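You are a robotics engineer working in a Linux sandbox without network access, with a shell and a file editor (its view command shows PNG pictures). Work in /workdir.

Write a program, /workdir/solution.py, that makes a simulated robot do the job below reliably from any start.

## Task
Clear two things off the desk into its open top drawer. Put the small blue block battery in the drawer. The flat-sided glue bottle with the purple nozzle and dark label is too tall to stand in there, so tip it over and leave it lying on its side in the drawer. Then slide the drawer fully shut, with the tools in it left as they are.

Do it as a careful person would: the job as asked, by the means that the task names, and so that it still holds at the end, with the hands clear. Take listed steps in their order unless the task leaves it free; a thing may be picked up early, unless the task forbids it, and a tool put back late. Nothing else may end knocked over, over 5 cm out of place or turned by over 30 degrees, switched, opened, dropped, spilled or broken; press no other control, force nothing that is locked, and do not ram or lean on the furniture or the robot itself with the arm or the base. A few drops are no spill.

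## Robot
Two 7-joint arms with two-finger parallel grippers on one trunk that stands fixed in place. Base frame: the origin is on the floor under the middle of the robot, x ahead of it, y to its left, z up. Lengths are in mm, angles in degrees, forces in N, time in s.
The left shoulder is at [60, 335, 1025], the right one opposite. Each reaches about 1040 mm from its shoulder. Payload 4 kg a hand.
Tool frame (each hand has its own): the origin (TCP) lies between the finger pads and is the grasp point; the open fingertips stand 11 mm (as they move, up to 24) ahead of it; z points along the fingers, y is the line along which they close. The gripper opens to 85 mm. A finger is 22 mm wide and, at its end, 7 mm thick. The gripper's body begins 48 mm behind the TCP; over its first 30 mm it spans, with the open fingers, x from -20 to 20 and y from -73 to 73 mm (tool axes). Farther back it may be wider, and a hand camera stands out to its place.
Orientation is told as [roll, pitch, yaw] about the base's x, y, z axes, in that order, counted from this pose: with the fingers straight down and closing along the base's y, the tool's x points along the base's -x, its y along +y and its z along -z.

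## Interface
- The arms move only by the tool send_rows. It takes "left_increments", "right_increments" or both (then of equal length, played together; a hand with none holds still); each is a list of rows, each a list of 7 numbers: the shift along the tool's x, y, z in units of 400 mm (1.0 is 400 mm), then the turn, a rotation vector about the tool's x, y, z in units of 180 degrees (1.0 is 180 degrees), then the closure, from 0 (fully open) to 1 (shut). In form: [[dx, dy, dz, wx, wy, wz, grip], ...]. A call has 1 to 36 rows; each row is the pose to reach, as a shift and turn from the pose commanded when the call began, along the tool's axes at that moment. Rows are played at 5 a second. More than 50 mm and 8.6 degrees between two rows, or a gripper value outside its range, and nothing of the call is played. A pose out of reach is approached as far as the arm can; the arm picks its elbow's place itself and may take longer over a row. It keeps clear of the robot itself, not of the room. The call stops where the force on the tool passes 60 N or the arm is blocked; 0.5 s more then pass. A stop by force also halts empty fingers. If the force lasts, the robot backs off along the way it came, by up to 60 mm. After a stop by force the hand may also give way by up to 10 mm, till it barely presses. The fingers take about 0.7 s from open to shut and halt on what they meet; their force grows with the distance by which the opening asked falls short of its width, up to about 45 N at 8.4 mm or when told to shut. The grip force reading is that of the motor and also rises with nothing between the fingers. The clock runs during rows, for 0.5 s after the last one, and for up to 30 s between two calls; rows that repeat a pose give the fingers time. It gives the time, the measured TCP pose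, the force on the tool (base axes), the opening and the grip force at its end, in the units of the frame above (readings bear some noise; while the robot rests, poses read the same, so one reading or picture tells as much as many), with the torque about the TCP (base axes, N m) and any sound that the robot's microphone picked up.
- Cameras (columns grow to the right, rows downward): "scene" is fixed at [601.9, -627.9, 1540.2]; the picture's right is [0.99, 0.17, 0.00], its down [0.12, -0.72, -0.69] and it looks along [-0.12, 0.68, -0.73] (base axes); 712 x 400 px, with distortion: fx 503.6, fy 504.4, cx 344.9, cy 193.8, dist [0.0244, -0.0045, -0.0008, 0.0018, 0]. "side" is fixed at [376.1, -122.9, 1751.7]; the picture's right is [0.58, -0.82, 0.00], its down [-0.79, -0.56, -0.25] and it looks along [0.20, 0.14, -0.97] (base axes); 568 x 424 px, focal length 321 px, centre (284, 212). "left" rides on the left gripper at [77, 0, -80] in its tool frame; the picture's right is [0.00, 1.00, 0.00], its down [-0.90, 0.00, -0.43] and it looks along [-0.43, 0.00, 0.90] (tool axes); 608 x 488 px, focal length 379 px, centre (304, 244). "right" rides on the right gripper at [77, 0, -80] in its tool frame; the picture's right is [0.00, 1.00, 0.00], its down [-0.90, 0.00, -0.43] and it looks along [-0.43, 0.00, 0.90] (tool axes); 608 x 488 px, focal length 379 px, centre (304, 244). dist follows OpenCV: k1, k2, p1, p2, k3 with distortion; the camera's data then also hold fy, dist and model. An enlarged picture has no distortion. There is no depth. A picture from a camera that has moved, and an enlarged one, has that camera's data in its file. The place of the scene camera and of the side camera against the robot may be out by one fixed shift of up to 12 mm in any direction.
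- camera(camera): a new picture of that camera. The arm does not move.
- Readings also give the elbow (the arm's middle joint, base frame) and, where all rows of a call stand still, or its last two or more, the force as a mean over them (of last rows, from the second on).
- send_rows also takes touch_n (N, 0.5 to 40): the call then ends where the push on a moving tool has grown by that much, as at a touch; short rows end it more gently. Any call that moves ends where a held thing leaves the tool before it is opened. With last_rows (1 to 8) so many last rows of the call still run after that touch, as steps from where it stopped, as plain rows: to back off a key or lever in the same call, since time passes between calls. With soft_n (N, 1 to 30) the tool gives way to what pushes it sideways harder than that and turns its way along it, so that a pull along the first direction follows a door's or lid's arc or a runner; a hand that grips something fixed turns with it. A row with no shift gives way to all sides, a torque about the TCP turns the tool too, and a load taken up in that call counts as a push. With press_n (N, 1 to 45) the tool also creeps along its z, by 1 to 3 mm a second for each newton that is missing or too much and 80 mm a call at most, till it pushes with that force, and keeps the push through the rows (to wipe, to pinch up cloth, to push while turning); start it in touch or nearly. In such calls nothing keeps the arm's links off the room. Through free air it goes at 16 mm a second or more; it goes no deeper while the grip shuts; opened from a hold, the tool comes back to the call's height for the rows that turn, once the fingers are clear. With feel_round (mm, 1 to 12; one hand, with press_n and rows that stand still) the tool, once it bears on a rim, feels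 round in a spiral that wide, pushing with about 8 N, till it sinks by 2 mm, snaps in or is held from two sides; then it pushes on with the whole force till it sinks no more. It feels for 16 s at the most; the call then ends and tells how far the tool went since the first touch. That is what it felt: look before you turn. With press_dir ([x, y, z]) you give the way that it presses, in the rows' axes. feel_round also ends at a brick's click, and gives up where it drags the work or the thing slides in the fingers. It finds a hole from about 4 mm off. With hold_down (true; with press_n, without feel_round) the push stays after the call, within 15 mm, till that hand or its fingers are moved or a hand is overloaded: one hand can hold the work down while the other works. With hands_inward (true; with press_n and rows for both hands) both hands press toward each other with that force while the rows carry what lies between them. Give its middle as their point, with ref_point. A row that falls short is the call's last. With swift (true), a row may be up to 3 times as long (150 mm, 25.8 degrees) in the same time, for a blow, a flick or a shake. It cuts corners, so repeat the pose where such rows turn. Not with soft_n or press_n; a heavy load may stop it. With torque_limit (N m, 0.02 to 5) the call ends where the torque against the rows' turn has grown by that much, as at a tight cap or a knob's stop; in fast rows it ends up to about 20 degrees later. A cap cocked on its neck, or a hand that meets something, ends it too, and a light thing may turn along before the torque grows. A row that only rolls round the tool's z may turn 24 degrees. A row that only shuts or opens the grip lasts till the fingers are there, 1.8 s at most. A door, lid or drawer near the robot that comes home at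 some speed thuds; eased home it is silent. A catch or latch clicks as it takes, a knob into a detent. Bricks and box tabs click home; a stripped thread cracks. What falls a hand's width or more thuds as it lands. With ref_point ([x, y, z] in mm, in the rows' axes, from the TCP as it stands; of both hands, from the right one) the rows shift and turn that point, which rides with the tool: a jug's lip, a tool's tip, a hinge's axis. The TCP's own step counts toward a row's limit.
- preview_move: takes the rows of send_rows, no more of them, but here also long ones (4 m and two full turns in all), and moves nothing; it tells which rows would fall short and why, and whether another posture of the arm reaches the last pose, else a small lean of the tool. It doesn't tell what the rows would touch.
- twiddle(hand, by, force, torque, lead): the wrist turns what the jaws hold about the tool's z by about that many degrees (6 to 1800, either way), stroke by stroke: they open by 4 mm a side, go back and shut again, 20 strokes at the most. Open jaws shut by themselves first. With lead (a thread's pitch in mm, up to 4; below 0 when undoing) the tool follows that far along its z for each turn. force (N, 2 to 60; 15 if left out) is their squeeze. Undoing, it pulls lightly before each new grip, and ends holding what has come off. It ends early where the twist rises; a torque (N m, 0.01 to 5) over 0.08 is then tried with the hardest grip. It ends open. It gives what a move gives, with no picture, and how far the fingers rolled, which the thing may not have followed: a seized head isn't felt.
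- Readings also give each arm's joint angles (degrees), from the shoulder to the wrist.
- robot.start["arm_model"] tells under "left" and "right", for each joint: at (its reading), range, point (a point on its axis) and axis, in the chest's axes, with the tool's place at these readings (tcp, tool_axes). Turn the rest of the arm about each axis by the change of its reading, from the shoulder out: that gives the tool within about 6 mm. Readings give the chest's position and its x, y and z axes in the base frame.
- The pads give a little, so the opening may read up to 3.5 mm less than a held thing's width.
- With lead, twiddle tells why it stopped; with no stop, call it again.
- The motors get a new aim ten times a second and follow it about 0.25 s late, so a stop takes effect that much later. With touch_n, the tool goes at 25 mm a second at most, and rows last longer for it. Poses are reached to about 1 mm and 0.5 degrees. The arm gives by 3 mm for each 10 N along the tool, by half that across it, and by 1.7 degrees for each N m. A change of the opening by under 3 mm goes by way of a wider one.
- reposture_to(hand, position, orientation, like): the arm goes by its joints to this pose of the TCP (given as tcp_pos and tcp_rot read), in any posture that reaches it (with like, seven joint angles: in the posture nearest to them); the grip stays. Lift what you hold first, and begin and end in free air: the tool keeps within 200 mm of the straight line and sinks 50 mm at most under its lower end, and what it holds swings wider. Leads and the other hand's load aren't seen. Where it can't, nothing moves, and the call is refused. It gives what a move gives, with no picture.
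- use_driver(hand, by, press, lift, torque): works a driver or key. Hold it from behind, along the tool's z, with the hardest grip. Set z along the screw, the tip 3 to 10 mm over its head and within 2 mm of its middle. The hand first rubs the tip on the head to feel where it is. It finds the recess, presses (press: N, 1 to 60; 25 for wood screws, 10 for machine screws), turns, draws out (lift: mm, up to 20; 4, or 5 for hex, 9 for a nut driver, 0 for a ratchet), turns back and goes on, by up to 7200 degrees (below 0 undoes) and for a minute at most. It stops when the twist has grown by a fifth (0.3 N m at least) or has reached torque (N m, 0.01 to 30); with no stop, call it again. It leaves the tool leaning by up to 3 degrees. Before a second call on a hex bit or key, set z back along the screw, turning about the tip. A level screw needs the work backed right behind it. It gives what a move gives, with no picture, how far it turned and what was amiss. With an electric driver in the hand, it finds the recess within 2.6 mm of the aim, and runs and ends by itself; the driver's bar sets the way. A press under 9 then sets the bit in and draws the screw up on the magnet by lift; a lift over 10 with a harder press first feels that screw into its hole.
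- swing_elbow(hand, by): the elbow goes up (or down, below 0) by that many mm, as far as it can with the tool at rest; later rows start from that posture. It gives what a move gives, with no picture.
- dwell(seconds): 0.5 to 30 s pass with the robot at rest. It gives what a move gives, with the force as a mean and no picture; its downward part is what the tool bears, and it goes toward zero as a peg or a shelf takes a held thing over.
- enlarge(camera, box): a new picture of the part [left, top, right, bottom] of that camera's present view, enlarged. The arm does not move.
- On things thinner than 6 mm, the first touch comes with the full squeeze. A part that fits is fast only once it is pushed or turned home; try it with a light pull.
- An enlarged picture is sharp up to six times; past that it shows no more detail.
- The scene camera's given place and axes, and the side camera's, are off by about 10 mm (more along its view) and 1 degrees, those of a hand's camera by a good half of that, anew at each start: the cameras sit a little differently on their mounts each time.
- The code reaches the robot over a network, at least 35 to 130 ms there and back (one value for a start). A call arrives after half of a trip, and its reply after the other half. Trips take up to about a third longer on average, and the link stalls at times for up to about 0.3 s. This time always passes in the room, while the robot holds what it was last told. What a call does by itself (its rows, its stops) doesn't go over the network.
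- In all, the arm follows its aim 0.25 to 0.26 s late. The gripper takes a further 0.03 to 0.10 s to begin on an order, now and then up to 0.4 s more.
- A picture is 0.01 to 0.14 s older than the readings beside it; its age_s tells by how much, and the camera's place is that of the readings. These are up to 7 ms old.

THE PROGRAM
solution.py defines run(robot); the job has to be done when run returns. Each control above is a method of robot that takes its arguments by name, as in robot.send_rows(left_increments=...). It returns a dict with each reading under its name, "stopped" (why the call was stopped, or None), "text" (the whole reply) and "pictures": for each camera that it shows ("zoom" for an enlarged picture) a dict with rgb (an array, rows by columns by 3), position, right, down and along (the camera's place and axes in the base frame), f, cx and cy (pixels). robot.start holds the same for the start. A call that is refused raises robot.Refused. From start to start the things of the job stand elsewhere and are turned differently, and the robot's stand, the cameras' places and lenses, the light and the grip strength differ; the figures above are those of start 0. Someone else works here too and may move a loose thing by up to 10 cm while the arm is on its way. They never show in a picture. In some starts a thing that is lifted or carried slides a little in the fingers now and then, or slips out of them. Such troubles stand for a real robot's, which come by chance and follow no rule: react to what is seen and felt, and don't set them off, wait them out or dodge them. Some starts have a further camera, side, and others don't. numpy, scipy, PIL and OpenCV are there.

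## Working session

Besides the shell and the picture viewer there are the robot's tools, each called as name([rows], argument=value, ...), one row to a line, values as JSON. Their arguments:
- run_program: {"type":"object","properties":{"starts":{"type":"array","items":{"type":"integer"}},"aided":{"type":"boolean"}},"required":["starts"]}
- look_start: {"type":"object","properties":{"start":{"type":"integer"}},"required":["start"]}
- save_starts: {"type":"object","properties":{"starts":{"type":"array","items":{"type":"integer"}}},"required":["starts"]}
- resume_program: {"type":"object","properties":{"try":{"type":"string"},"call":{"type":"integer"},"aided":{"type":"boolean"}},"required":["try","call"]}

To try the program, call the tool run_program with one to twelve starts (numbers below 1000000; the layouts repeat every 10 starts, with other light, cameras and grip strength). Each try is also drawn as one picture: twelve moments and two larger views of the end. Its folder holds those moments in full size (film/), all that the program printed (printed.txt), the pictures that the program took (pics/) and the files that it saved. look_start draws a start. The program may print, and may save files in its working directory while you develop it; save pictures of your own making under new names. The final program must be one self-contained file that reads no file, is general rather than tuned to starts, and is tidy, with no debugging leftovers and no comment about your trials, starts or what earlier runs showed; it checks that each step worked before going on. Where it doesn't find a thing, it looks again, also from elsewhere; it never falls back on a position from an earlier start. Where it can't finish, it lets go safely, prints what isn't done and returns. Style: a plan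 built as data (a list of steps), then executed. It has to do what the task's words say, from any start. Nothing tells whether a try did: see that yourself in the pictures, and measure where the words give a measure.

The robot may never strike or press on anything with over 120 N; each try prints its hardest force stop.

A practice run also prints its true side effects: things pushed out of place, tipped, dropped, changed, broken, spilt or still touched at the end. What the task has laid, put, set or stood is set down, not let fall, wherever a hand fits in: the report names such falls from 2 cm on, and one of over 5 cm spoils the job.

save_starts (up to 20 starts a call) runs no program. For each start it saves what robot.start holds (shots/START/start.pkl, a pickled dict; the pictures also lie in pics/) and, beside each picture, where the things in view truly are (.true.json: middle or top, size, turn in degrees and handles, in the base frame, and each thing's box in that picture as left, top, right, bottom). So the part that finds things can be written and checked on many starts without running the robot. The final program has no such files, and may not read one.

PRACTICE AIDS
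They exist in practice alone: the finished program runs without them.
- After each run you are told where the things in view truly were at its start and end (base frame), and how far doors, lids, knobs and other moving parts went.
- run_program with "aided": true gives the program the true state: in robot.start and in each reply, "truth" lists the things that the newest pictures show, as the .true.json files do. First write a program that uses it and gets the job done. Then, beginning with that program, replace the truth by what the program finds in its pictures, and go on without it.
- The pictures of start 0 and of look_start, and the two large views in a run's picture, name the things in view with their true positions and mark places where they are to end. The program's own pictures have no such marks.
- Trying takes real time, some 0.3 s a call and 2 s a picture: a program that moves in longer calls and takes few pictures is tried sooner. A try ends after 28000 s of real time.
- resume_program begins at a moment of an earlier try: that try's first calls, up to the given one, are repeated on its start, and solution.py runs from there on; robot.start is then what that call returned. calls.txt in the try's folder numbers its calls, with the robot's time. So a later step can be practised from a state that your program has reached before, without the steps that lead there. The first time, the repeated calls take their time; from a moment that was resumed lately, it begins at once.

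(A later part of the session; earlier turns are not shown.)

```bash
cd /workdir && cat src/70_plan.py
```

```text
# ---------------------------------------------------------------------------------- planning

LEAST_ROOM, LEAST_SLACK = 4.0, 6.0         # to obstacles, and to the end of the arm's reach
CARRY_ROOM = 12.0
SPARE_TO_TAKE, SPARE_TO_LEAVE = 24.0, 12.0  # how much wider than the thing the fingers open
APPROACH = 110.0                           # the straight way along the fingers to a thing
HOVER = 30.0                               # the height from which a thing is lowered slowly
STANDOFF = 14.0                            # of the fingertips from the drawer's panel
ROOMY = 42.0                               # the cost up to which a transfer counts as easy
GATES = ((50, 100), (15, 120), (-10, 140), (40, 20), (40, -60))  # from over the desk to over the drawer


def opened(width, spare):
    return min(OPEN, width + spare)


def cost_of(margin, least):
    """Grows as a margin shrinks, and is infinite under the least that will do."""
    return np.where(margin >= least, 100 / np.maximum(margin, least), np.inf)


def room_over(level, obstacles, poses, balls):
    """The clearance from whatever stands higher than a surface at this level."""
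    return clearance([obstacle for obstacle in obstacles if obstacle[2] > level + 1], poses, balls)


def stance_costs(arms, obstacles, level, frames, grasps, widths, spare, most=9000):
    """For each hand, grasp and pose of a thing: the cost of the hand standing there."""
    tools = frames[None] @ grasps[:, None]
    costs = np.full((len(HANDS),) + tools.shape[:2], np.inf)
    for width in np.unique(widths):
        balls = hand_balls(opened(width, spare))
        downward = np.argwhere((widths == width)[:, None] & (tools[..., 2, 2] < 0.01))
        which = tuple(np.random.default_rng(0).permutation(downward)[:3 * most].T)
        height = np.minimum(lowest(tools[which], balls), lowest(tools[which], hand_balls(width))) - level
        reach = np.array([cost_of(arms[hand].slack(tools[which]), LEAST_SLACK) for hand in HANDS])
        keep = np.flatnonzero((height > 2.5) & np.isfinite(reach).any(0))[:most]
        which = which[0][keep], which[1][keep]
        room = room_over(level, obstacles, tools[which], balls)
        costs[:, which[0], which[1]] = reach[:, keep] + cost_of(room, LEAST_ROOM) + 15 / height[keep]
    return costs


def free_spots(thing, rests, surface, taken, spacing, yaw_step, least, most):
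    """Poses in which the thing may rest on the surface clear of what is taken, and their costs."""
    rim = grid(*zip(np.subtract(surface.low, 6), np.add(surface.high, 6)), [0])
    blocked = 1 - footprint(carried(surface.frame, rim))
    blocked.flat[map_cells(taken)] = 1
    distance = distance_map(blocked)
    spots = surface.points(spacing).reshape(-1, 3)
    spots = spots[distance.take(map_cells(spots)) > least + 8]
    frames, rooms = [], []
    for rest, yaw in itertools.product(rests, range(0, 360, yaw_step)):
        turned = pose(rotation=surface.frame[:3, :3]) @ yawed(yaw) @ rest
        room = distance.take(map_cells(spots[:, None] + carried(turned, thing.surface))).min(1, initial=FAR)
        best = np.argsort(-room, kind="stable")[:min(most, np.count_nonzero(room >= least))]
        frames.append(pose(spots[best]) @ turned)
        rooms.append(room[best])
    return np.concatenate(frames), cost_of(np.concatenate(rooms), least)


def filled(solid, margin):
    """Map points that cover the solid's footprint and a margin round it."""
    cells = np.argwhere(distance_map(footprint(solid)) <= margin)
    return np.c_[cells * CELL + MAP_LOW, np.zeros(len(cells))]


def drawer_spots(room, thing):
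    """Places for the thing on the drawer's bare floor that leave room for what is to follow."""
    taken = [room.drawer_clutter.taken] + [filled(solid, 0) for solid in room.thing_solids(thing)]
    for later in room.things_after(thing):
        frames, costs = drawer_spots(room, later)
        taken += [filled(carried(frames[k], later.surface), 20) for k in np.argsort(costs)[:100:10]]
    search = (10, 30, 2 * LEAST_ROOM, 60) if room.things_after(thing) else (4, 6, LEAST_ROOM, 40)
    return free_spots(thing, thing.stowed, room.drawer_floor, np.vstack(taken), *search)


def desk_spots(room, thing):
    """Places for the thing on the desk's front part, well away from the other thing."""
    front = Surface(room.desk, (25, DESK_END + 30), (260, 560))
    taken = [room.desk_clutter.taken] + [filled(solid, 90) for solid in room.thing_solids(thing)]
    return free_spots(thing, thing.rests, front, np.vstack(taken), 25, 20, 12, 200)


def ways(first, last):
    """Lines of four points in the desk frame that stay over the desk and the drawer, shortest first."""
    if first[0] < 0 < last[0]:
        return ways(last, first)[:, ::-1]
    gates = GATES if first[0] > 0 > last[0] else [(first + 2 * last) / 3]
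    detours = grid(range(60, 300, 70), range(0, 400, 90)) if first[0] > 0 else []
    lines = np.array([(first, via, gate, last) for gate in gates for via in [(first + gate) / 2, *detours]])
    lengths = np.linalg.norm(np.diff(lines, axis=1), axis=2).sum(1)
    return lines[np.argsort(lengths - 2 * np.minimum(lines[:, 2, 0], 40))]


@dataclass
class Transfer:
    """One way of holding a thing and setting it down."""
    hand: str
    grasp: np.ndarray        # the tool's pose in the thing's frame
    width: float
    goal: np.ndarray
    route: list              # tool poses from where it is lifted to right over its goal

    @property
    def end(self):
        return self.goal @ self.grasp

    def onward_path(self):
        """The way of the hand from lifting the thing to leaving it, in a few poses."""
        return [*self.route[::3], self.end, backed(self.end, APPROACH)]


class Planner:
    """Chooses hand, grasp, resting place and route for one thing, in the room as it is now."""

    def __init__(self, room, arms, thing, held=False):
        self.room, self.arms, self.thing, self.held = room, arms, thing, held
        self.obstacles = room.obstacles(without=thing)

    def stances(self, frames, grasps, widths, spare):
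        level = self.room.surface_under(frames[0]).level if len(frames) else 0
        return stance_costs(self.arms, self.obstacles, level, frames, grasps, widths, spare)

    def open_ways(self, goal, lift):
        """The ways to the goal on whose middle line nothing stands in the way at this height."""
        desk = self.room.desk
        lines = ways(*carried(inverse(desk), np.array([self.thing.pose[:3, 3], goal[:3, 3]]))[:, :2])
        points = np.linspace(lines[:, :-1], lines[:, 1:], 8, endpoint=False, axis=2)
        points = points.reshape(len(lines), -1, 2)[:, 4:-6]
        points = carried(desk, np.insert(points, 2, lift + 20, axis=2))
        room = clearance(self.obstacles, pose(points), np.zeros((1, 3))).min(1)
        return lines[room >= min(FAR, lift + 20) - 1][:25]

    def route(self, hand, grasp, width, goal):
        """Tool poses that carry the thing low over the desk and the drawer, to right over its goal."""
        desk, arm, start = self.room.desk, self.arms[hand], self.thing.pose
        load = np.insert(carried(inverse(grasp), self.thing.surface), 3, 0, axis=1)
        balls = np.vstack([hand_balls(width), load])
        over_goal = at_height(goal, max(start[2, 3], goal[2, 3] + HOVER))
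        if self.held and np.less(apart(start, over_goal), (50, 30)).all():
            tools = densified([start @ grasp, over_goal @ grasp], 6, 4)
            if clearance(self.obstacles, tools[len(tools) // 2:], balls).min() > LEAST_ROOM:
                return [tools[-1]]
        level = desk[2, 3] + (0 if any(map(self.room.is_over_desk, (start, goal))) else DRAWER_RIM)
        steps = np.linspace(0, 3, 10)

        def along(way, share, lift):
            """The given share of the turn is done by the way's third point."""
            places = np.transpose([np.interp(steps, range(4), side) for side in way.T] + [0 * steps])
            turns = between(start, goal, np.interp(steps, (0, 2, 3), (0, share, 1)))[:, :3, :3]
            tools = pose(carried(desk, places), turns) @ grasp
            tools[:, 2, 3] += level + lift - lowest(tools, balls)
            return tools

        def suits_arm(tools):
            return self.held or arm.postures([start @ grasp, *tools, goal @ grasp])[0][0] > 5

        def is_clear(tools):
            return clearance(self.obstacles, tools, balls).min() > CARRY_ROOM

        for lift in (20, 45, 90, 200):
            lines = self.open_ways(goal, lift)
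            shares = [s for s in (0.6, 0.85, 0.15) if len(lines) and suits_arm(along(lines[0], s, lift))]
            for way, share in itertools.product(lines, shares):
                tools = along(way, share, lift)
                if (arm.slack(tools).min() > LEAST_SLACK and is_clear(tools)
                        and is_clear(densified(tools, 12, 8)) and suits_arm(tools)):
                    return list(tools)
        return None

    def is_free(self, hand, frame, grasp, width, spare, top):
        """Whether the open hand can come and go at the thing, and the shut hand pass up to the top."""
        tool, level = frame @ grasp, self.room.surface_under(frame).level
        coming, rising = densified([tool, backed(tool, APPROACH)]), densified([tool, top])
        room = min(room_over(level, self.obstacles, coming, hand_balls(opened(width, spare))).min(),
                   room_over(level, self.obstacles, rising, hand_balls(width)).min())
        slack = self.arms[hand].slack(np.concatenate([coming, rising])).min()
        return room >= LEAST_ROOM and slack > LEAST_SLACK

    def _transfers(self, costs, grasps, widths, goals):
        """The transfers that prove free all along, cheapest first; costs go by hand, grasp and goal."""
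        start, tried = self.thing.pose, set()
        costs = costs + apart(start, goals)[1] / 60
        for index in np.argsort(costs, axis=None)[:np.isfinite(costs).sum()]:
            side, k, spot = np.unravel_index(index, costs.shape)
            hand, grasp, width, goal = HANDS[side], grasps[k], widths[k], goals[spot]
            kind = side, k, *np.round(2 * goal[:3, :3].ravel()), *np.round(goal[:2, 3] / 40)
            if kind in tried:
                continue
            tried.add(kind)
            if len(tried) > 60:
                return
            ends = [backed(start @ grasp, APPROACH), start @ grasp, goal @ grasp]
            route = (self.held or self.arms[hand].postures(ends)[0][0] > 8) and self.route(hand, grasp, width, goal)
            if (route and self.is_free(hand, goal, grasp, width, SPARE_TO_LEAVE, route[-1])
                    and (self.held or self.is_free(hand, start, grasp, width, SPARE_TO_TAKE, route[0]))):
                yield Transfer(hand, grasp, width, goal, route)

    def _takings(self):
        """The grasps by which the thing can be taken where it is: (costs, grasps, widths)."""
        thing = self.thing
        costs = self.stances(thing.pose[None], thing.grasps, thing.widths, SPARE_TO_TAKE)
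        usable = np.isfinite(costs).any((0, 2))
        return (costs + thing.drawbacks[:, None])[:, usable], thing.grasps[usable], thing.widths[usable]

    def into_drawer(self, dearest=np.inf):
        """Transfers straight into the drawer."""
        taking, grasps, widths = self._takings()
        goals, goal_costs = drawer_spots(self.room, self.thing)
        costs = taking + self.stances(goals, grasps, widths, SPARE_TO_LEAVE) + goal_costs
        yield from self._transfers(np.where(costs < dearest, costs, np.inf), grasps, widths, goals)

    def aside(self, dearest=np.inf):
        """Transfers to places on the desk from which the thing is easily taken to the drawer."""
        thing = self.thing
        taking, grasps, widths = self._takings()
        if not len(grasps):
            return
        goals, goal_costs = drawer_spots(self.room, thing)
        onward = self.stances(goals, thing.grasps, thing.widths, SPARE_TO_LEAVE) + goal_costs
        onward = onward.min(2, initial=np.inf) + thing.drawbacks
        best = np.argsort(onward.min(0))[:12]
        spots, spot_costs = desk_spots(self.room, thing)
        again = self.stances(spots, thing.grasps[best], thing.widths[best], SPARE_TO_TAKE)
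        onward = (again + onward[:, best, None]).min((0, 1))
        spots, spot_costs = spots[onward < dearest], (spot_costs + onward)[onward < dearest]
        spot_costs += apart(thing.pose, spots)[0] / 200
        costs = taking + self.stances(spots, grasps, widths, SPARE_TO_LEAVE) + spot_costs
        yield from self._transfers(costs, grasps, widths, spots)

    def transfers(self):
        """A roomy way straight into the drawer is best; else the thing is first set down handier."""
        return itertools.chain(self.into_drawer(ROOMY), self.aside(ROOMY - 5), self.into_drawer(), self.aside())

    def deliveries(self, hand, grasp, width, goal):
        """Ways to set down what the hand holds: at the goal, or else near it on the same surface."""
        spots = desk_spots if self.room.is_over_desk(goal) else drawer_spots
        for goals, goal_costs in ((goal[None], 0), spots(self.room, self.thing)):
            costs = self.stances(goals, grasp[None], np.array([width]), SPARE_TO_LEAVE) + goal_costs
            costs[1 - HANDS.index(hand)] = np.inf
            yield from self._transfers(costs + apart(goal, goals)[0] / 30, grasp[None], [width], goals)


def panel_contacts(pulling):
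    """Poses, in the drawer's frame, in which shut fingertips bear on its panel from behind or in front."""
    if pulling:
        options = [((PANEL[1][0], y, PANEL[1][2] - 16), (0, lean, -1))
                   for y, lean in grid((0, -60, 60, -110, 110), (0, -0.3, 0.3))]
    else:
        options = [((0, y, z), (np.sin(pitch), lean * np.sin(pitch), -np.cos(pitch)))
                   for y, z, pitch, lean in grid((0, -80, 80, -160, 160), (-55, -150),
                                                 np.radians([12, 30, 45, 60, 75]), (0, -0.4, 0.4))]
    contacts = np.array([backed(facing(point, way, side * X), tip_reach(0))
                         for (point, way), side in itertools.product(options, (-1, 1))])
    balls = hand_balls(0.0)
    tips = carried(contacts, balls[balls[:, 2] > 20, :3])[..., 0]
    contacts[:, 0, 3] += PANEL[1][0] - tips.min(1) if pulling else -tips.max(1)
    return contacts


def strokes(room, arms, opening):
    """Ways to move the drawer toward this opening, best first: (hand, contact pose, how far it gets)."""
    balls, pulling = hand_balls(0.0), opening > 0
    contacts = panel_contacts(pulling)
    entries = room.drawer @ pose(STANDOFF * (X if pulling else -X)) @ contacts
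    entering = np.array([backed(entries, by) for by in (0, 25, 50, 80)])
    contacts = contacts[clearance(room.obstacles(), entering, balls).min(0) > 8]
    openings = np.linspace(room.opening, opening, int(abs(opening - room.opening) / 25) + 2)
    tools = room.drawer_at(openings)[:, None] @ contacts
    free = np.minimum(clearance(prisms(desk_solids(room.desk) + room.thing_solids()), tools, balls), 30)
    found = []
    for hand in HANDS:
        margin = np.minimum.accumulate(np.minimum(free, arms[hand].slack(tools) / 2))
        for contact, margins, path in zip(contacts, margin.T, tools.swapaxes(0, 1)):
            last = np.count_nonzero(margins > 12) - 1
            if last > 0:
                crossing = -arms[hand].side * path[last, 1, 3] / 400
                drawback = abs(contact[1, 3]) / 40 + 10 * abs(contact[1, 2]) - margins[last] / 2 + crossing
                found.append((-last, drawback, hand, contact, openings[last], path[[0, last]]))
    for _, _, hand, contact, reached, path in sorted(found, key=lambda item: item[:2]):
        if arms[hand].postures(path)[0][0] > 15:
            yield hand, contact, reached
```

```bash
cd /workdir && cat src/80_job.py; cat dev_tail.py
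```

```text
# --------------------------------------------------------------------------------------- job

SURE = 0.33                                # the certainty from which a thing counts as found
WORKING_OPENING = FULL_TRAVEL - 8
SQUEEZE = 12.0                             # how much narrower than a thing the fingers are asked to be


class Job:
    """The steps of the plan, and the moves and looks that they are made of."""

    def __init__(self, robot):
        self.driver = Driver(robot)
        self.arms = self.driver.arms
        self.battery, self.bottle = block_battery(), glue_bottle()
        self.room = Room([self.battery, self.bottle])
        self.errors = dict.fromkeys(HANDS)
        self.views = [View(picture, camera if camera in HANDS else None)
                      for camera, picture in robot.start["pictures"].items()]
        self.drawer_views = []

    # Moving an empty hand

    def over(self, hand, frame, height=HIGH, spare=40):
        return self.arms[hand].drawn_in(at_height(frame, max(frame[2, 3], DESK_HEIGHT + height)), spare)

    def way_up(self, hand):
        """The roomiest way from where the hand is to above everything on the desk."""
        start = self.driver.tool(hand)
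        if start[2, 3] > DESK_HEIGHT + HIGH - 5:
            return []
        steps = [start, backed(start, 50), backed(start, APPROACH), raised(start, 90)]
        if self.room.desk is not None:
            steps.append(pose(-100 * self.room.desk[:3, 0]) @ start)
        obstacles, balls = self.room.obstacles(), hand_balls(self.driver.asked_gap[hand])

        def tightness(way):
            poses = densified([start, *way], 10)
            if self.arms[hand].slack(poses[-1]) < 0:
                return np.inf
            return round(np.sum(1 / (1 + clearance(obstacles, poses, balls).clip(0, 35)) - 1 / 36), 2)

        return min(([step, self.over(hand, step)] for step in steps), key=tightness)

    def travel(self, hand, path):
        """Bring the hand to the path's first pose, which is high up, if it can then follow the rest."""
        driver = self.driver
        way = self.way_up(hand)
        if way:
            driver.follow(hand, way, 150)
        if not driver.can_follow(hand, path):
            driver.move(hand, [self.over(hand, driver.tool(hand), HIGH + 70, 110)])
            high = self.over(hand, path[0], HIGH + 70, 110)
            if not any(driver.reposture(hand, high, like) and driver.can_follow(hand, path)
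                       for _, like in self.arms[hand].postures([high, *path])[:3]):
                return False
        driver.follow(hand, path[:1])
        return True

    def park(self, hand):
        """Draw the arm back to its own side, elbow and all."""
        driver, arm = self.driver, self.arms[hand]
        spot = pose((380, 480 * arm.side, 1100)) @ yawed(50 * arm.side) @ pose(rotation=FINGERS_DOWN)
        if apart(driver.tool(hand), spot)[0] > 20 and not self.travel(hand, [spot]):
            raise Setback(f"the {hand} arm can't be drawn back")
        if driver.elbow_is_inward(hand):
            driver.reposture(hand, spot, arm.joints(spot, SWIVELS[1])[0])

    def make_way_for(self, hand):
        self.park(HANDS[1 - HANDS.index(hand)])

    # Looking

    def snap(self, hand):
        view = View(self.driver.picture(hand), hand, self.driver.gap(hand))
        view.correct(self.errors[hand])
        return view

    def look(self, target, count, hand=None, tilts=(5, 20, 35)):
        """Views of the target from different sides, by the given hand or else the handier one."""
        driver, views = self.driver, []
        options = viewpoints(target, (380, 460, 540, 620), tilts)
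        options = options[np.abs(options[:, 2, 3] - DESK_HEIGHT - HIGH - 60) < 60]
        options = options[clearance(self.room.obstacles(), options, hand_balls(OPEN)) >= FAR]
        usable = {h: options[self.arms[h].slack(options) > 50] for h in HANDS}
        hand = hand or max(HANDS, key=lambda h: len(usable[h]) / (300 + apart(driver.tool(h), pose(target))[0]))
        options = usable[hand]
        sights = (options @ CAMERA_MOUNT)[:, :3, 3] - target
        costs = 0.5 * np.linalg.norm(sights, axis=1)
        self.make_way_for(hand)
        for _ in range(min(count, len(options))):
            shift, spin = apart(driver.tool(hand), options)
            order = np.argsort(costs + shift + 3 * spin)[:40]
            direct = (k for k in order if self.arms[hand].postures([driver.tool(hand), options[k]])[0][0] > 5)
            chosen = next(direct, order[0])
            if self.travel(hand, [options[chosen]]):
                if driver.asked_gap[hand] < OPEN - 5:
                    driver.set_gap(hand, OPEN)
                views.append(self.snap(hand))
            angles = np.degrees(np.arccos(np.clip(unit(sights) @ unit(sights[chosen]), -1, 1)))
            costs += 25 * np.maximum(0, 35 - angles)
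        return views

    def find(self, thing):
        """Look for the thing where it was last, and then all over the desk and the drawer."""
        room = self.room
        surfaces = room.desk_top, room.drawer_floor
        places = [*carried(room.desk, np.array([(120, 300, 30), (120, -20, 30), (150, 560, 30)])),
                  *carried(room.drawer, np.array([(150, 0, DRAWER_FLOOR)]))]
        if thing.pose is not None:
            last = thing.pose[:3, 3]
            places = [last] + sorted(places, key=lambda place: np.linalg.norm(place - last))
        for place in places:
            views = self.look(place, 2)
            found, sure = locate(thing, views, surfaces)
            if sure > 0.15 and (sure < SURE + 0.1 or np.linalg.norm(found[:3, 3] - place) > 150):
                views += self.look(found[:3, 3], 2)
                found, sure = locate(thing, views, surfaces)
            if sure > SURE:
                thing.pose, thing.located = found, True
                return
        raise Setback(f"the {thing.name} is nowhere to be seen")

    def find_all(self):
        for thing in self.room.things:
            if not thing.located:
                self.find(thing)

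    def confirm(self, thing, view):
        """Check that the thing is still where it was, as far as the view shows that place."""
        _, seen, whole = thing.outline.evidence(thing.pose[None], view, 1.5)[:, 0]
        if seen < 0.5 * whole or not self.room.in_sight(thing, view.eye):
            return
        expected = thing.pose
        found, fit = thing.outline.fitted(expected, [view], (3, 3, 0, 0, 0, 4))
        colour = colour_share(thing, found, [view])
        sure = fit * (1 if colour is None else colour) * 2 ** thing.false_alarms
        if sure < 0.25 or apart(expected, found)[0] > 8 + 4 * thing.false_alarms:
            thing.located = False
            self.find(thing)
            thing.false_alarms += int(apart(expected, thing.pose)[0] < 4)
            raise Setback(f"the {thing.name} seemed to have been moved")

    # Handling a thing

    def take(self, thing, transfers):
        """Grip the thing for the first of the transfers that the arm can do, and return that one."""
        driver, views = self.driver, []
        for transfer in itertools.islice(transfers, 5):
            hand, tool = transfer.hand, thing.pose @ transfer.grasp
            hover = backed(tool, APPROACH)
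            self.make_way_for(hand)
            if self.travel(hand, [self.over(hand, hover), hover, tool, *transfer.onward_path()]):
                break
        else:
            return None
        driver.set_gap(hand, opened(transfer.width, SPARE_TO_TAKE))
        for station in (None, hover, backed(tool, 50)):
            if station is not None:
                driver.follow(hand, [station], 120)
            views.append(self.snap(hand))
            for other in self.room.things:
                if other is thing or not self.room.is_inside_drawer(other):
                    self.confirm(other, views[-1])
        thing.pose, _ = thing.outline.fitted(thing.pose, views, (1.5, 1.5, 0, 0, 0, 2))
        thing.located = False
        tool = thing.pose @ transfer.grasp
        driver.follow(hand, [backed(tool, 25), tool], 60, touch_n=5)
        if abs(driver.set_gap(hand, transfer.width - SQUEEZE) - transfer.width) > 5:
            driver.set_gap(hand, opened(transfer.width, SPARE_TO_TAKE))
            raise Setback(f"the fingers missed the {thing.name}")
        return transfer

    def has_slid(self, thing, transfer):
        """See how the thing sits in the fingers now, and whether that matters for the transfer."""
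        tool = self.driver.tool(transfer.hand)
        thing.pose = expected = tool @ inverse(transfer.grasp)
        if thing.tinted:
            thing.pose = held_pose(thing, self.snap(transfer.hand), tool, transfer.grasp)
        return np.greater(apart(expected, thing.pose), (6, 5)).any()

    def reroute(self, thing, transfer, goal):
        """Change the transfer to suit how and where the thing is held now, if a way is found."""
        hand = transfer.hand
        grasp = inverse(thing.pose) @ self.driver.tool(hand)
        options = Planner(self.room, self.arms, thing, held=True).deliveries(hand, grasp, transfer.width, goal)
        for option in itertools.islice(options, 4):
            if self.driver.can_follow(hand, option.onward_path()):
                transfer.grasp, transfer.goal, transfer.route = option.grasp, option.goal, option.route
                return True
        return False

    def carry(self, thing, transfer, reroutes=4):
        """Bring the held thing to just over its goal, on a new way whenever it has slid."""
        legs = [(transfer.route[:1], 80, {}), (transfer.route[1:], 130, {})]
        if transfer.route[-1][2, 3] > transfer.end[2, 3] + HOVER + 10:
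            legs.append(([raised(transfer.end, HOVER)], 50, {"touch_n": 5}))
        for path, speed, guard in legs:
            if path:
                self.driver.follow(transfer.hand, path, speed, **guard)
                if self.has_slid(thing, transfer) and reroutes and self.reroute(thing, transfer, transfer.goal):
                    return self.carry(thing, transfer, reroutes - 1)

    def lower(self, thing, transfer):
        """Go down till the thing rests; a touch above the goal is felt for again, more firmly."""
        driver, hand = self.driver, transfer.hand
        for force in (3, 5, 7):
            touched = driver.move(hand, [raised(transfer.end, -15)], 12, touch_n=force)
            height = driver.tool(hand)[2, 3] - transfer.end[2, 3]
            if not touched or height < 6 or not driver.is_holding(hand):
                break
        if not touched or height > 18:
            raise Setback(f"the {thing.name} doesn't come to rest where it should")

    def deliver(self, thing, transfer):
        """Set the held thing down at its goal, or else where it came from, and leave it."""
        driver, hand = self.driver, transfer.hand
        for fallback in (transfer.goal, thing.pose, None):
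            try:
                self.carry(thing, transfer)
                self.lower(thing, transfer)
                break
            except Setback as setback:
                print(f"carrying the {thing.name}: {setback}")
            if not driver.is_holding(hand):
                break
            self.has_slid(thing, transfer)
            if fallback is None or not self.reroute(thing, transfer, fallback):
                floor = self.room.drawer_floor.level
                driver.move(hand, [at_height(driver.tool(hand), floor)], 25, touch_n=4)
                break
        thing.fell = not driver.is_holding(hand)
        thing.pose = driver.tool(hand) @ inverse(transfer.grasp)
        driver.set_gap(hand, opened(transfer.width, SPARE_TO_LEAVE))
        if apart(driver.tool(hand), transfer.end)[0] < 20:
            driver.follow(hand, [backed(driver.tool(hand), APPROACH)], 80)
        else:
            driver.follow(hand, self.way_up(hand) or [driver.tool(hand)], 80)
        below = self.room.surface_under(thing.pose)
        thing.pose = raised(thing.pose, below.level - lowest(thing.pose, thing.surface))

    def slide(self, opening):
        """One stroke that moves the drawer toward the opening.  Returns whether it met a stop."""
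        room, driver = self.room, self.driver
        away = STANDOFF * (X if opening > 0 else -X)
        for hand, contact, reached in itertools.islice(strokes(room, self.arms, opening), 6):
            entry = room.drawer @ pose(away) @ contact
            hover = backed(entry, 80)
            self.make_way_for(hand)
            if self.travel(hand, [self.over(hand, hover), hover, entry, room.drawer_at(reached) @ contact]):
                break
        else:
            raise Setback("no hand can get at the drawer")
        driver.set_gap(hand, 0.0)
        driver.follow(hand, [hover], 150)
        driver.follow(hand, [entry], 100, touch_n=8)
        legs = [(room.opening, 20, 20), (reached, 80, 20)]
        if reached < 1:
            legs[1:] = [(min(15, room.opening), 80, 20), (-10, 8, 10)]
        stopped = any(driver.move(hand, [room.drawer_at(aim) @ contact], speed, touch_n=force)
                      for aim, speed, force in legs)
        tool = driver.tool(hand)
        room.drawer = room.drawer_at(PANEL_SHUT + contact[0, 3] - (inverse(room.desk) @ tool)[0, 3])
        leaving = pose(room.desk[:3, :3] @ away) @ tool
        driver.follow(hand, [leaving], 50)
        driver.follow(hand, [backed(leaving, 80)], 150)
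        return stopped

    # The steps of the plan

    def survey(self):
        """Find the furniture and the two things; the hand cameras are calibrated on the way."""
        room = self.room
        room.desk = None
        desk, drawer, _ = find_desk(self.views, rough=True)
        on_desk, in_drawer = (desk @ (130, 320, 30, 1))[:3], (drawer @ (130, 0, -100, 1))[:3]
        fresh = self.look(in_drawer, 3, "right") + self.look(in_drawer, 2, "left") + self.look(on_desk, 3, "left")
        self.views = [view for view in self.views if view.hand] + fresh
        self.errors, doubts = mounting_errors(self.views)
        for view in self.views:
            view.correct(self.errors[view.hand])
        desk, drawer, quality = find_desk(self.views, rough=False)
        if max(doubts.values()) > 1.0 or quality < 0.45:
            raise Setback("the pictures don't show the drawer well enough")
        room.desk, room.drawer = desk, drawer
        for thing in room.things:
            found, sure = locate(thing, fresh, [room.desk_top])
            thing.pose, thing.located = (found, True) if sure > SURE else (None, False)
        self.find_all()
        room.desk_clutter = clutter(fresh, room.desk_top, room.thing_solids())

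    def widen(self):
        """Draw the drawer out to give the hand room beside the desk's edge, and map its floor."""
        room, outline = self.room, drawer_outline()
        if room.opening < WORKING_OPENING - 15:
            self.drawer_views = []
            self.slide(WORKING_OPENING)
        self.drawer_views += self.look((room.drawer @ (190, 0, DRAWER_FLOOR, 1))[:3], 4, tilts=(5, 20))
        guesses = room.drawer_at(np.arange(60, FULL_TRAVEL + 10, 2))
        guess = guesses[outline.score(guesses, self.drawer_views, 2).argmax()]
        room.drawer, quality = outline.fitted(guess, self.drawer_views, (2, 0, 0, 0, 0, 0), room.desk[:3, :3])
        if quality < 0.35 or room.opening < WORKING_OPENING - 15:
            raise Setback("the drawer hasn't come out far enough")
        solids = desk_solids(room.desk)[:1] + drawer_solids(room.drawer)
        room.drawer_clutter = clutter(self.drawer_views, room.drawer_floor, solids)
        if not len(drawer_spots(room, self.bottle)[0]):
            raise Setback("no bare place for the bottle is to be seen in the drawer")

    def stow(self, thing):
        """Bring the thing into the drawer, by way of handier places on the desk if need be."""
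        room = self.room
        for _ in range(5):
            self.find_all()
            inside = room.is_inside_drawer(thing)
            if inside and not thing.fell:
                return
            planner = Planner(room, self.arms, thing)
            options = [(thing, planner.into_drawer() if inside else planner.transfers())]
            if not inside:
                options += [(other, Planner(room, self.arms, other).aside()) for other in room.things_after(thing)]
            for moved, transfers in options:
                transfer = self.take(moved, transfers)
                if transfer:
                    self.deliver(moved, transfer)
                    break
            else:
                if inside:
                    return
                thing.located = False
                raise Setback(f"no hand can take the {thing.name} where it is")
        raise Setback(f"the {thing.name} is still not in the drawer")

    def shut(self):
        """Push the drawer in, stroke by stroke, till it is felt to be home."""
        self.room.forget_contents()
        stopped = any(self.slide(0.0) for _ in range(4))
        if not stopped or abs(self.room.opening) > 5:
            raise Setback(f"the drawer is {self.room.opening:.0f} mm from shut")

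    def withdraw(self):
        for hand in HANDS:
            self.park(hand)


def succeeds(title, action, arguments, tries):
    for _ in range(tries):
        try:
            action(*arguments)
            return True
        except Setback as setback:
            print(f"{title}: {setback}")
    return False


def run(robot):
    job = Job(robot)
    plan = [("find the drawer and the two things", job.survey, (), 3),
            ("draw the drawer out and map its floor", job.widen, (), 3),
            ("put the battery in the drawer", job.stow, (job.battery,), 6),
            ("lay the glue bottle in the drawer", job.stow, (job.bottle,), 6),
            ("slide the drawer shut", job.shut, (), 3),
            ("take the hands clear", job.withdraw, (), 2)]
    for number, step in enumerate(plan):
        if not succeeds(*step):
            succeeds(*plan[-1])
            print("Not done:", "; ".join(title for title, *_ in plan[number:-1] or plan[-1:]))
            return
    print("Done.")


np.set_printoptions(precision=1, suppress=True, linewidth=200)
import pickle as _pk, sys as _sys, builtins as _b, time as _time
_rec = []
_state = {'n': 0}
def note(*a):
    with open('log.txt', 'a') as f: _b.print('[%d]' % _state['n'], *a, file=f)
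def print(*a):
    _b.print('[%d]' % _state['n'], str(a[0])[:170], *a[1:]); note('PRINT', *a)
_call0 = Driver._call
def _call1(self, control, **k):
    try:
        r = _call0(self, control, **k)
    except Setback as e:
        note('REFUSED', control, e); raise
    _state['n'] += 1
    f = _sys._getframe(1); names = []
    while f and len(names) < 5:
        if f.f_code.co_name != '_w': names.append(f.f_code.co_name)
        f = f.f_back
    with open('replies.txt', 'a') as o: _b.print('[%d]' % _state['n'], control, '<'.join(names), {a: (b if 'incre' not in a else len(b)) for a, b in k.items()}, '\n   ', r.get('text', '').replace('\n', ' | '), file=o)
    return r
Driver._call = _call1
def _snap2(self, hand):
    pic = self.driver.picture(hand)
    view = View(pic, hand, self.driver.gap(hand)); view.correct(self.errors[hand])
    f = _sys._getframe(1); hold = None
    if f.f_code.co_name == 'has_slid': hold = f.f_locals['thing'].name, f.f_locals['transfer'].grasp
    _rec.append(dict(pic=dict(pic), hand=hand, gap=self.driver.gap(hand), tag=f.f_code.co_name, tool=self.driver.tool(hand), t=self.driver.readings['t'], n=_state['n'],
                     poses=[t.pose for t in self.room.things], hold=hold, desk=self.room.desk, drawer=self.room.drawer))
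    _state['job'] = self
    return view
Job.snap = _snap2
def _after(owner, name, fn):
    f0 = owner[name] if isinstance(owner, dict) else getattr(owner, name)
    def _w(*a, **k):
        r = f0(*a, **k)
        try: fn(r, *a, **k)
        except Exception as e: note('hook error', name, repr(e))
        return r
    if isinstance(owner, dict): owner[name] = _w
    else: setattr(owner, name, _w)
_G = globals()
def _p(P): return None if P is None else (np.round(P[:3, 3], 1), np.round(P[:3, 2], 2) * 10)
_after(_G, 'mounting_errors', lambda r, v: note('doubts', np.round(list(r[1].values()), 2) * 10))
_after(_G, 'find_desk', lambda r, v, rough: note('desk', rough, r[0][:3, 3], r[1][:3, 3], 'q %.2f' % r[2]))
_after(_G, 'locate', lambda r, t, v, s: note('locate', t.name, len(v), '%.2f' % r[1], *(_p(r[0]) or ()), t.pose is not None and r[0] is not None and np.round(apart(t.pose, r[0]), 1)))
def _conf(r, j, t, v):
    _, seen, whole = t.outline.evidence(t.pose[None], v, 1.5)[:, 0]
    found, fit = t.outline.fitted(t.pose, [v], (3, 3, 0, 0, 0, 4))
    note('  confirm', t.name, 'seen %.2f' % (seen / whole), 'sight', j.room.in_sight(t, v.eye), 'fit %.2f' % fit, 'colour', colour_share(t, found, [v]), np.round(apart(t.pose, found), 1))
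_after(Job, 'confirm', _conf)
def _tr(j, t): return '%s w%.0f grasp %s %s cam %.1f goal %s %s lift %.0f' % (t.hand, t.width, np.round(t.grasp[:3, 3]), np.round(t.grasp[:3, 2], 1), t.grasp[2, 0], np.round((inverse(j.room.desk) @ t.goal)[:3, 3]), np.round((inverse(j.room.desk) @ t.goal)[:3, 2], 1), t.route[0][2, 3] - 750)
_after(Job, 'take', lambda r, j, t, ts: note('took', t.name, r and (_tr(j, r), j.driver.gap(r.hand), j.driver.readings[r.hand + '_finger_force'])))
_after(Job, 'has_slid', lambda r, j, t, tr: note('  slid', r, np.round(np.r_[difference(j.driver.tool(tr.hand) @ inverse(tr.grasp), t.pose)], 1), 'gap', j.driver.gap(tr.hand)))
_after(Job, 'reroute', lambda r, j, t, tr, g: note('reroute', r, _tr(j, tr), len(tr.route)))
_after(Job, 'lower', lambda r, j, t, tr: note('lowered', np.round(j.driver.tool(tr.hand)[:3, 3] - tr.end[:3, 3], 1)))
_after(Job, 'deliver', lambda r, j, t, tr: note('delivered', t.name, 'fell', t.fell, *_p(t.pose)))
_after(Job, 'slide', lambda r, j, o: note('slid drawer', r, '%.1f' % j.room.opening))
_after(Job, 'widen', lambda r, j: note('widened %.1f' % j.room.opening, 'best bottle room %.1f' % (100 / drawer_spots(j.room, j.bottle)[1].min())))
_after(Driver, 'reposture', lambda r, d, h, t, l: note('  reposture', h, r))
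_run = run
def run(robot):
    _state['n'] = 0; _rec.clear(); t0 = _time.process_time()
    try: _run(robot)
    finally:
        j = _state.get('job')
        note('cpu', round(_time.process_time() - t0), 't', j and j.driver.readings['t'])
        _pk.dump(dict(rec=_rec, errors=j and j.errors), open('rec.pkl', 'wb'))
```

```bash
cd /workdir && cat dev.py t9.py t8.py elbows.py; ls runs; ls runs/* | head -50
```

```text
import glob,pickle,json,time,sys,os
_src=''.join(open(f).read() for f in sorted(glob.glob('/workdir/src/[0-9]*.py')))
DEBUG=True
note=print
exec(compile(_src,'all','exec'))
np.set_printoptions(precision=1,suppress=True,linewidth=200)
def truth(s):
    T={}
    for f in glob.glob(f'/workdir/shots/{s%10}/pics/*.true.json'):
        for t in json.load(open(f))['things']: T[t['name']]=t
    f=T['top desk drawer floor']; F=pose(f['top'])@yawed(f['yaw']+90)
    out={'desk':F@pose((50,0,156)),'drawer':F@pose((-210,0,156))}
    for n,k in(('battery','block battery'),('bottle','glue bottle')): out[n]=pose(T[k]['centre'])@yawed(T[k]['yaw'])
    return out
def start(s): return pickle.load(open(f'/workdir/shots/{s}/start.pkl','rb'))
def startviews(s): return [View(p,c if c in HANDS else None) for c,p in start(s)['pictures'].items()]
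from t8 import *
for s in (1,5,6,7,9,10):
    R,arms,B,G=room_for(s,300); t0=time.time()
    h,c,r=next(strokes(R,arms,372)); print(s,'pull',h,r,c[:3,3],c[:3,2]*10,c[:3,0])
    R.drawer=R.drawer_at(372); R.forget_contents()
    while R.opening>1:
        h,c,r=next(strokes(R,arms,0)); print('   push',h,round(r),c[:3,3],c[:3,2]*10,c[:3,0],round(time.time()-t0,1)); R.drawer=R.drawer_at(r)
from t2 import *
def room_for(s,pull=372):
    V=[v for v in views(s) if v.hand and v.tag!='start']; T=truth(s)
    B=block_battery(); G=glue_bottle(); R=Room([B,G]); R.desk=T['desk']; R.drawer=T['drawer']
    G.pose=T['bottle']@pose((0,0,60-87.5)); B.pose=T['battery']@pose((0,0,22.5-24))
    R.desk_clutter=clutter(V,R.desk_top,R.thing_solids())
    S=R.drawer_floor; S.high=(312,162)
    obs,taken=clutter([v for v in V if v.tag=='drawer'],S,desk_solids(R.desk)[:1]+drawer_solids(R.drawer))
    new=R.drawer_at(pull); M=new@inverse(R.drawer); R.drawer=new
    pencil=carried(new,np.c_[np.linspace(323,338,90),np.linspace(96,-76,90),np.zeros(90)]); pencil=np.vstack([pencil+new[:3,0]*d for d in(-4,0,4)])
    o2=[]
    for d,b,t in obs:
        c=np.argwhere(d==0)*CELL+MAP_LOW; o2.append(scattered(carried(M,np.c_[c,0*c[:,0]]),b,t))
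    R.drawer_clutter=Clutter(o2+[scattered(pencil,594,618)],np.vstack([carried(M,taken),pencil]))
    st=start(s); return R,{h:Arm(h,st) for h in HANDS},B,G
if __name__=='__main__':
  for s in map(int,sys.argv[1:]):
    R,arms,B,G=room_for(s)
    def do(th,gen):
        t0=time.time(); p=next(gen,None)
        if p is None: print(s,th.name,'NONE %.1f'%(time.time()-t0)); return None
        full=[backed(th.pose@p.grasp,110),th.pose@p.grasp,*p.route,p.goal@p.grasp]
        print(s,th.name,'t %.1f'%(time.time()-t0),'margins',[int(m) for m,_ in arms[p.hand].postures(full)][:3],'lift %.0f'%(p.route[0][2,3]-full[1][2,3]),p.hand,p.width,p.grasp[:3,3],p.grasp[:3,2],(inverse(R.desk)@p.goal)[:3,3])
        th.pose=p.goal; return p
    for th in (B,G):
      for leg in range(3):
        p=do(th,Planner(R,arms,th).transfers())
        if p is None: do(G,Planner(R,arms,G).aside())
        elif p.goal[2,3]<750: break
from dev import *
import re
arms={h:Arm(h,start(0)) for h in HANDS}
def parse(line):
    d={}
    for p in line.strip().split(' | '):
        m=re.match(r'([a-z_ ]+): (\[.*\]|[-0-9.]+)$',p)
        if m: d[m[1]]=np.array(json.loads(m[2]))
    return d
def tool(d,h): return pose(d[h+'_tcp_pos'],Rotation.from_euler('xyz',d[h+'_tcp_rot'],degrees=True).as_matrix()@FINGERS_DOWN)
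def swivel(h,T,e):
    a=arms[h]; line=unit(a.span(T)); left=unit(np.cross(Z,line)); up=np.cross(line,left); v=e-a.shoulder
    return np.degrees(np.arctan2(v@left*a.side,v@up))
if __name__=='__main__':
  for run in sys.argv[1:]:
    L=open(f'runs/{run}/replies.txt').read().split('\n')
    for h in HANDS:
        out=[];last=None
        for a,b in zip(L[::2],L[1::2]):
            d=parse(b)
            if h+'_elbow' not in d: continue
            s=swivel(h,tool(d,h),d[h+'_elbow'])
            if last is None or abs(s-last)>12 or ('reposture' in a and h in a): out.append('%s%s%.0f(z%.0f)'%(a.split()[0],'R' if 'reposture' in a else '',s,d[h+'_elbow'][2])); last=s
        print(run,h,' '.join(out))
002_start0
003_start0
004_start1
004_start7
005_start1
005_start10
005_start2
005_start3
005_start4
005_start5
005_start6
005_start7
005_start8
005_start9
006_start0
007_start1
007_start2
007_start3
008_start4
008_start5
008_start6
008_start7
008_start8
008_start9
runs/002_start0:
a0.pkl
a1.pkl
b0.pkl
calls.txt
d0.pkl
d1.pkl
d2.pkl
d3.pkl
d4.pkl
film
film.png
pics
printed.txt
solution.py

runs/003_start0:
c0.pkl
c1.pkl
c2.pkl
c3.pkl
c3z.pkl
c4.pkl
c4z.pkl
c5.pkl
c5z.pkl
calls.txt
e0.pkl
e1.pkl
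e2.pkl
e3.pkl
e4.pkl
film
film.png
g0.pkl
g1.pkl
g2.pkl
g3.pkl
g4.pkl
g5.pkl
g6.pkl
g7.pkl
pics
printed.txt
solution.py

runs/004_start1:
calls.txt
film
film.png
```

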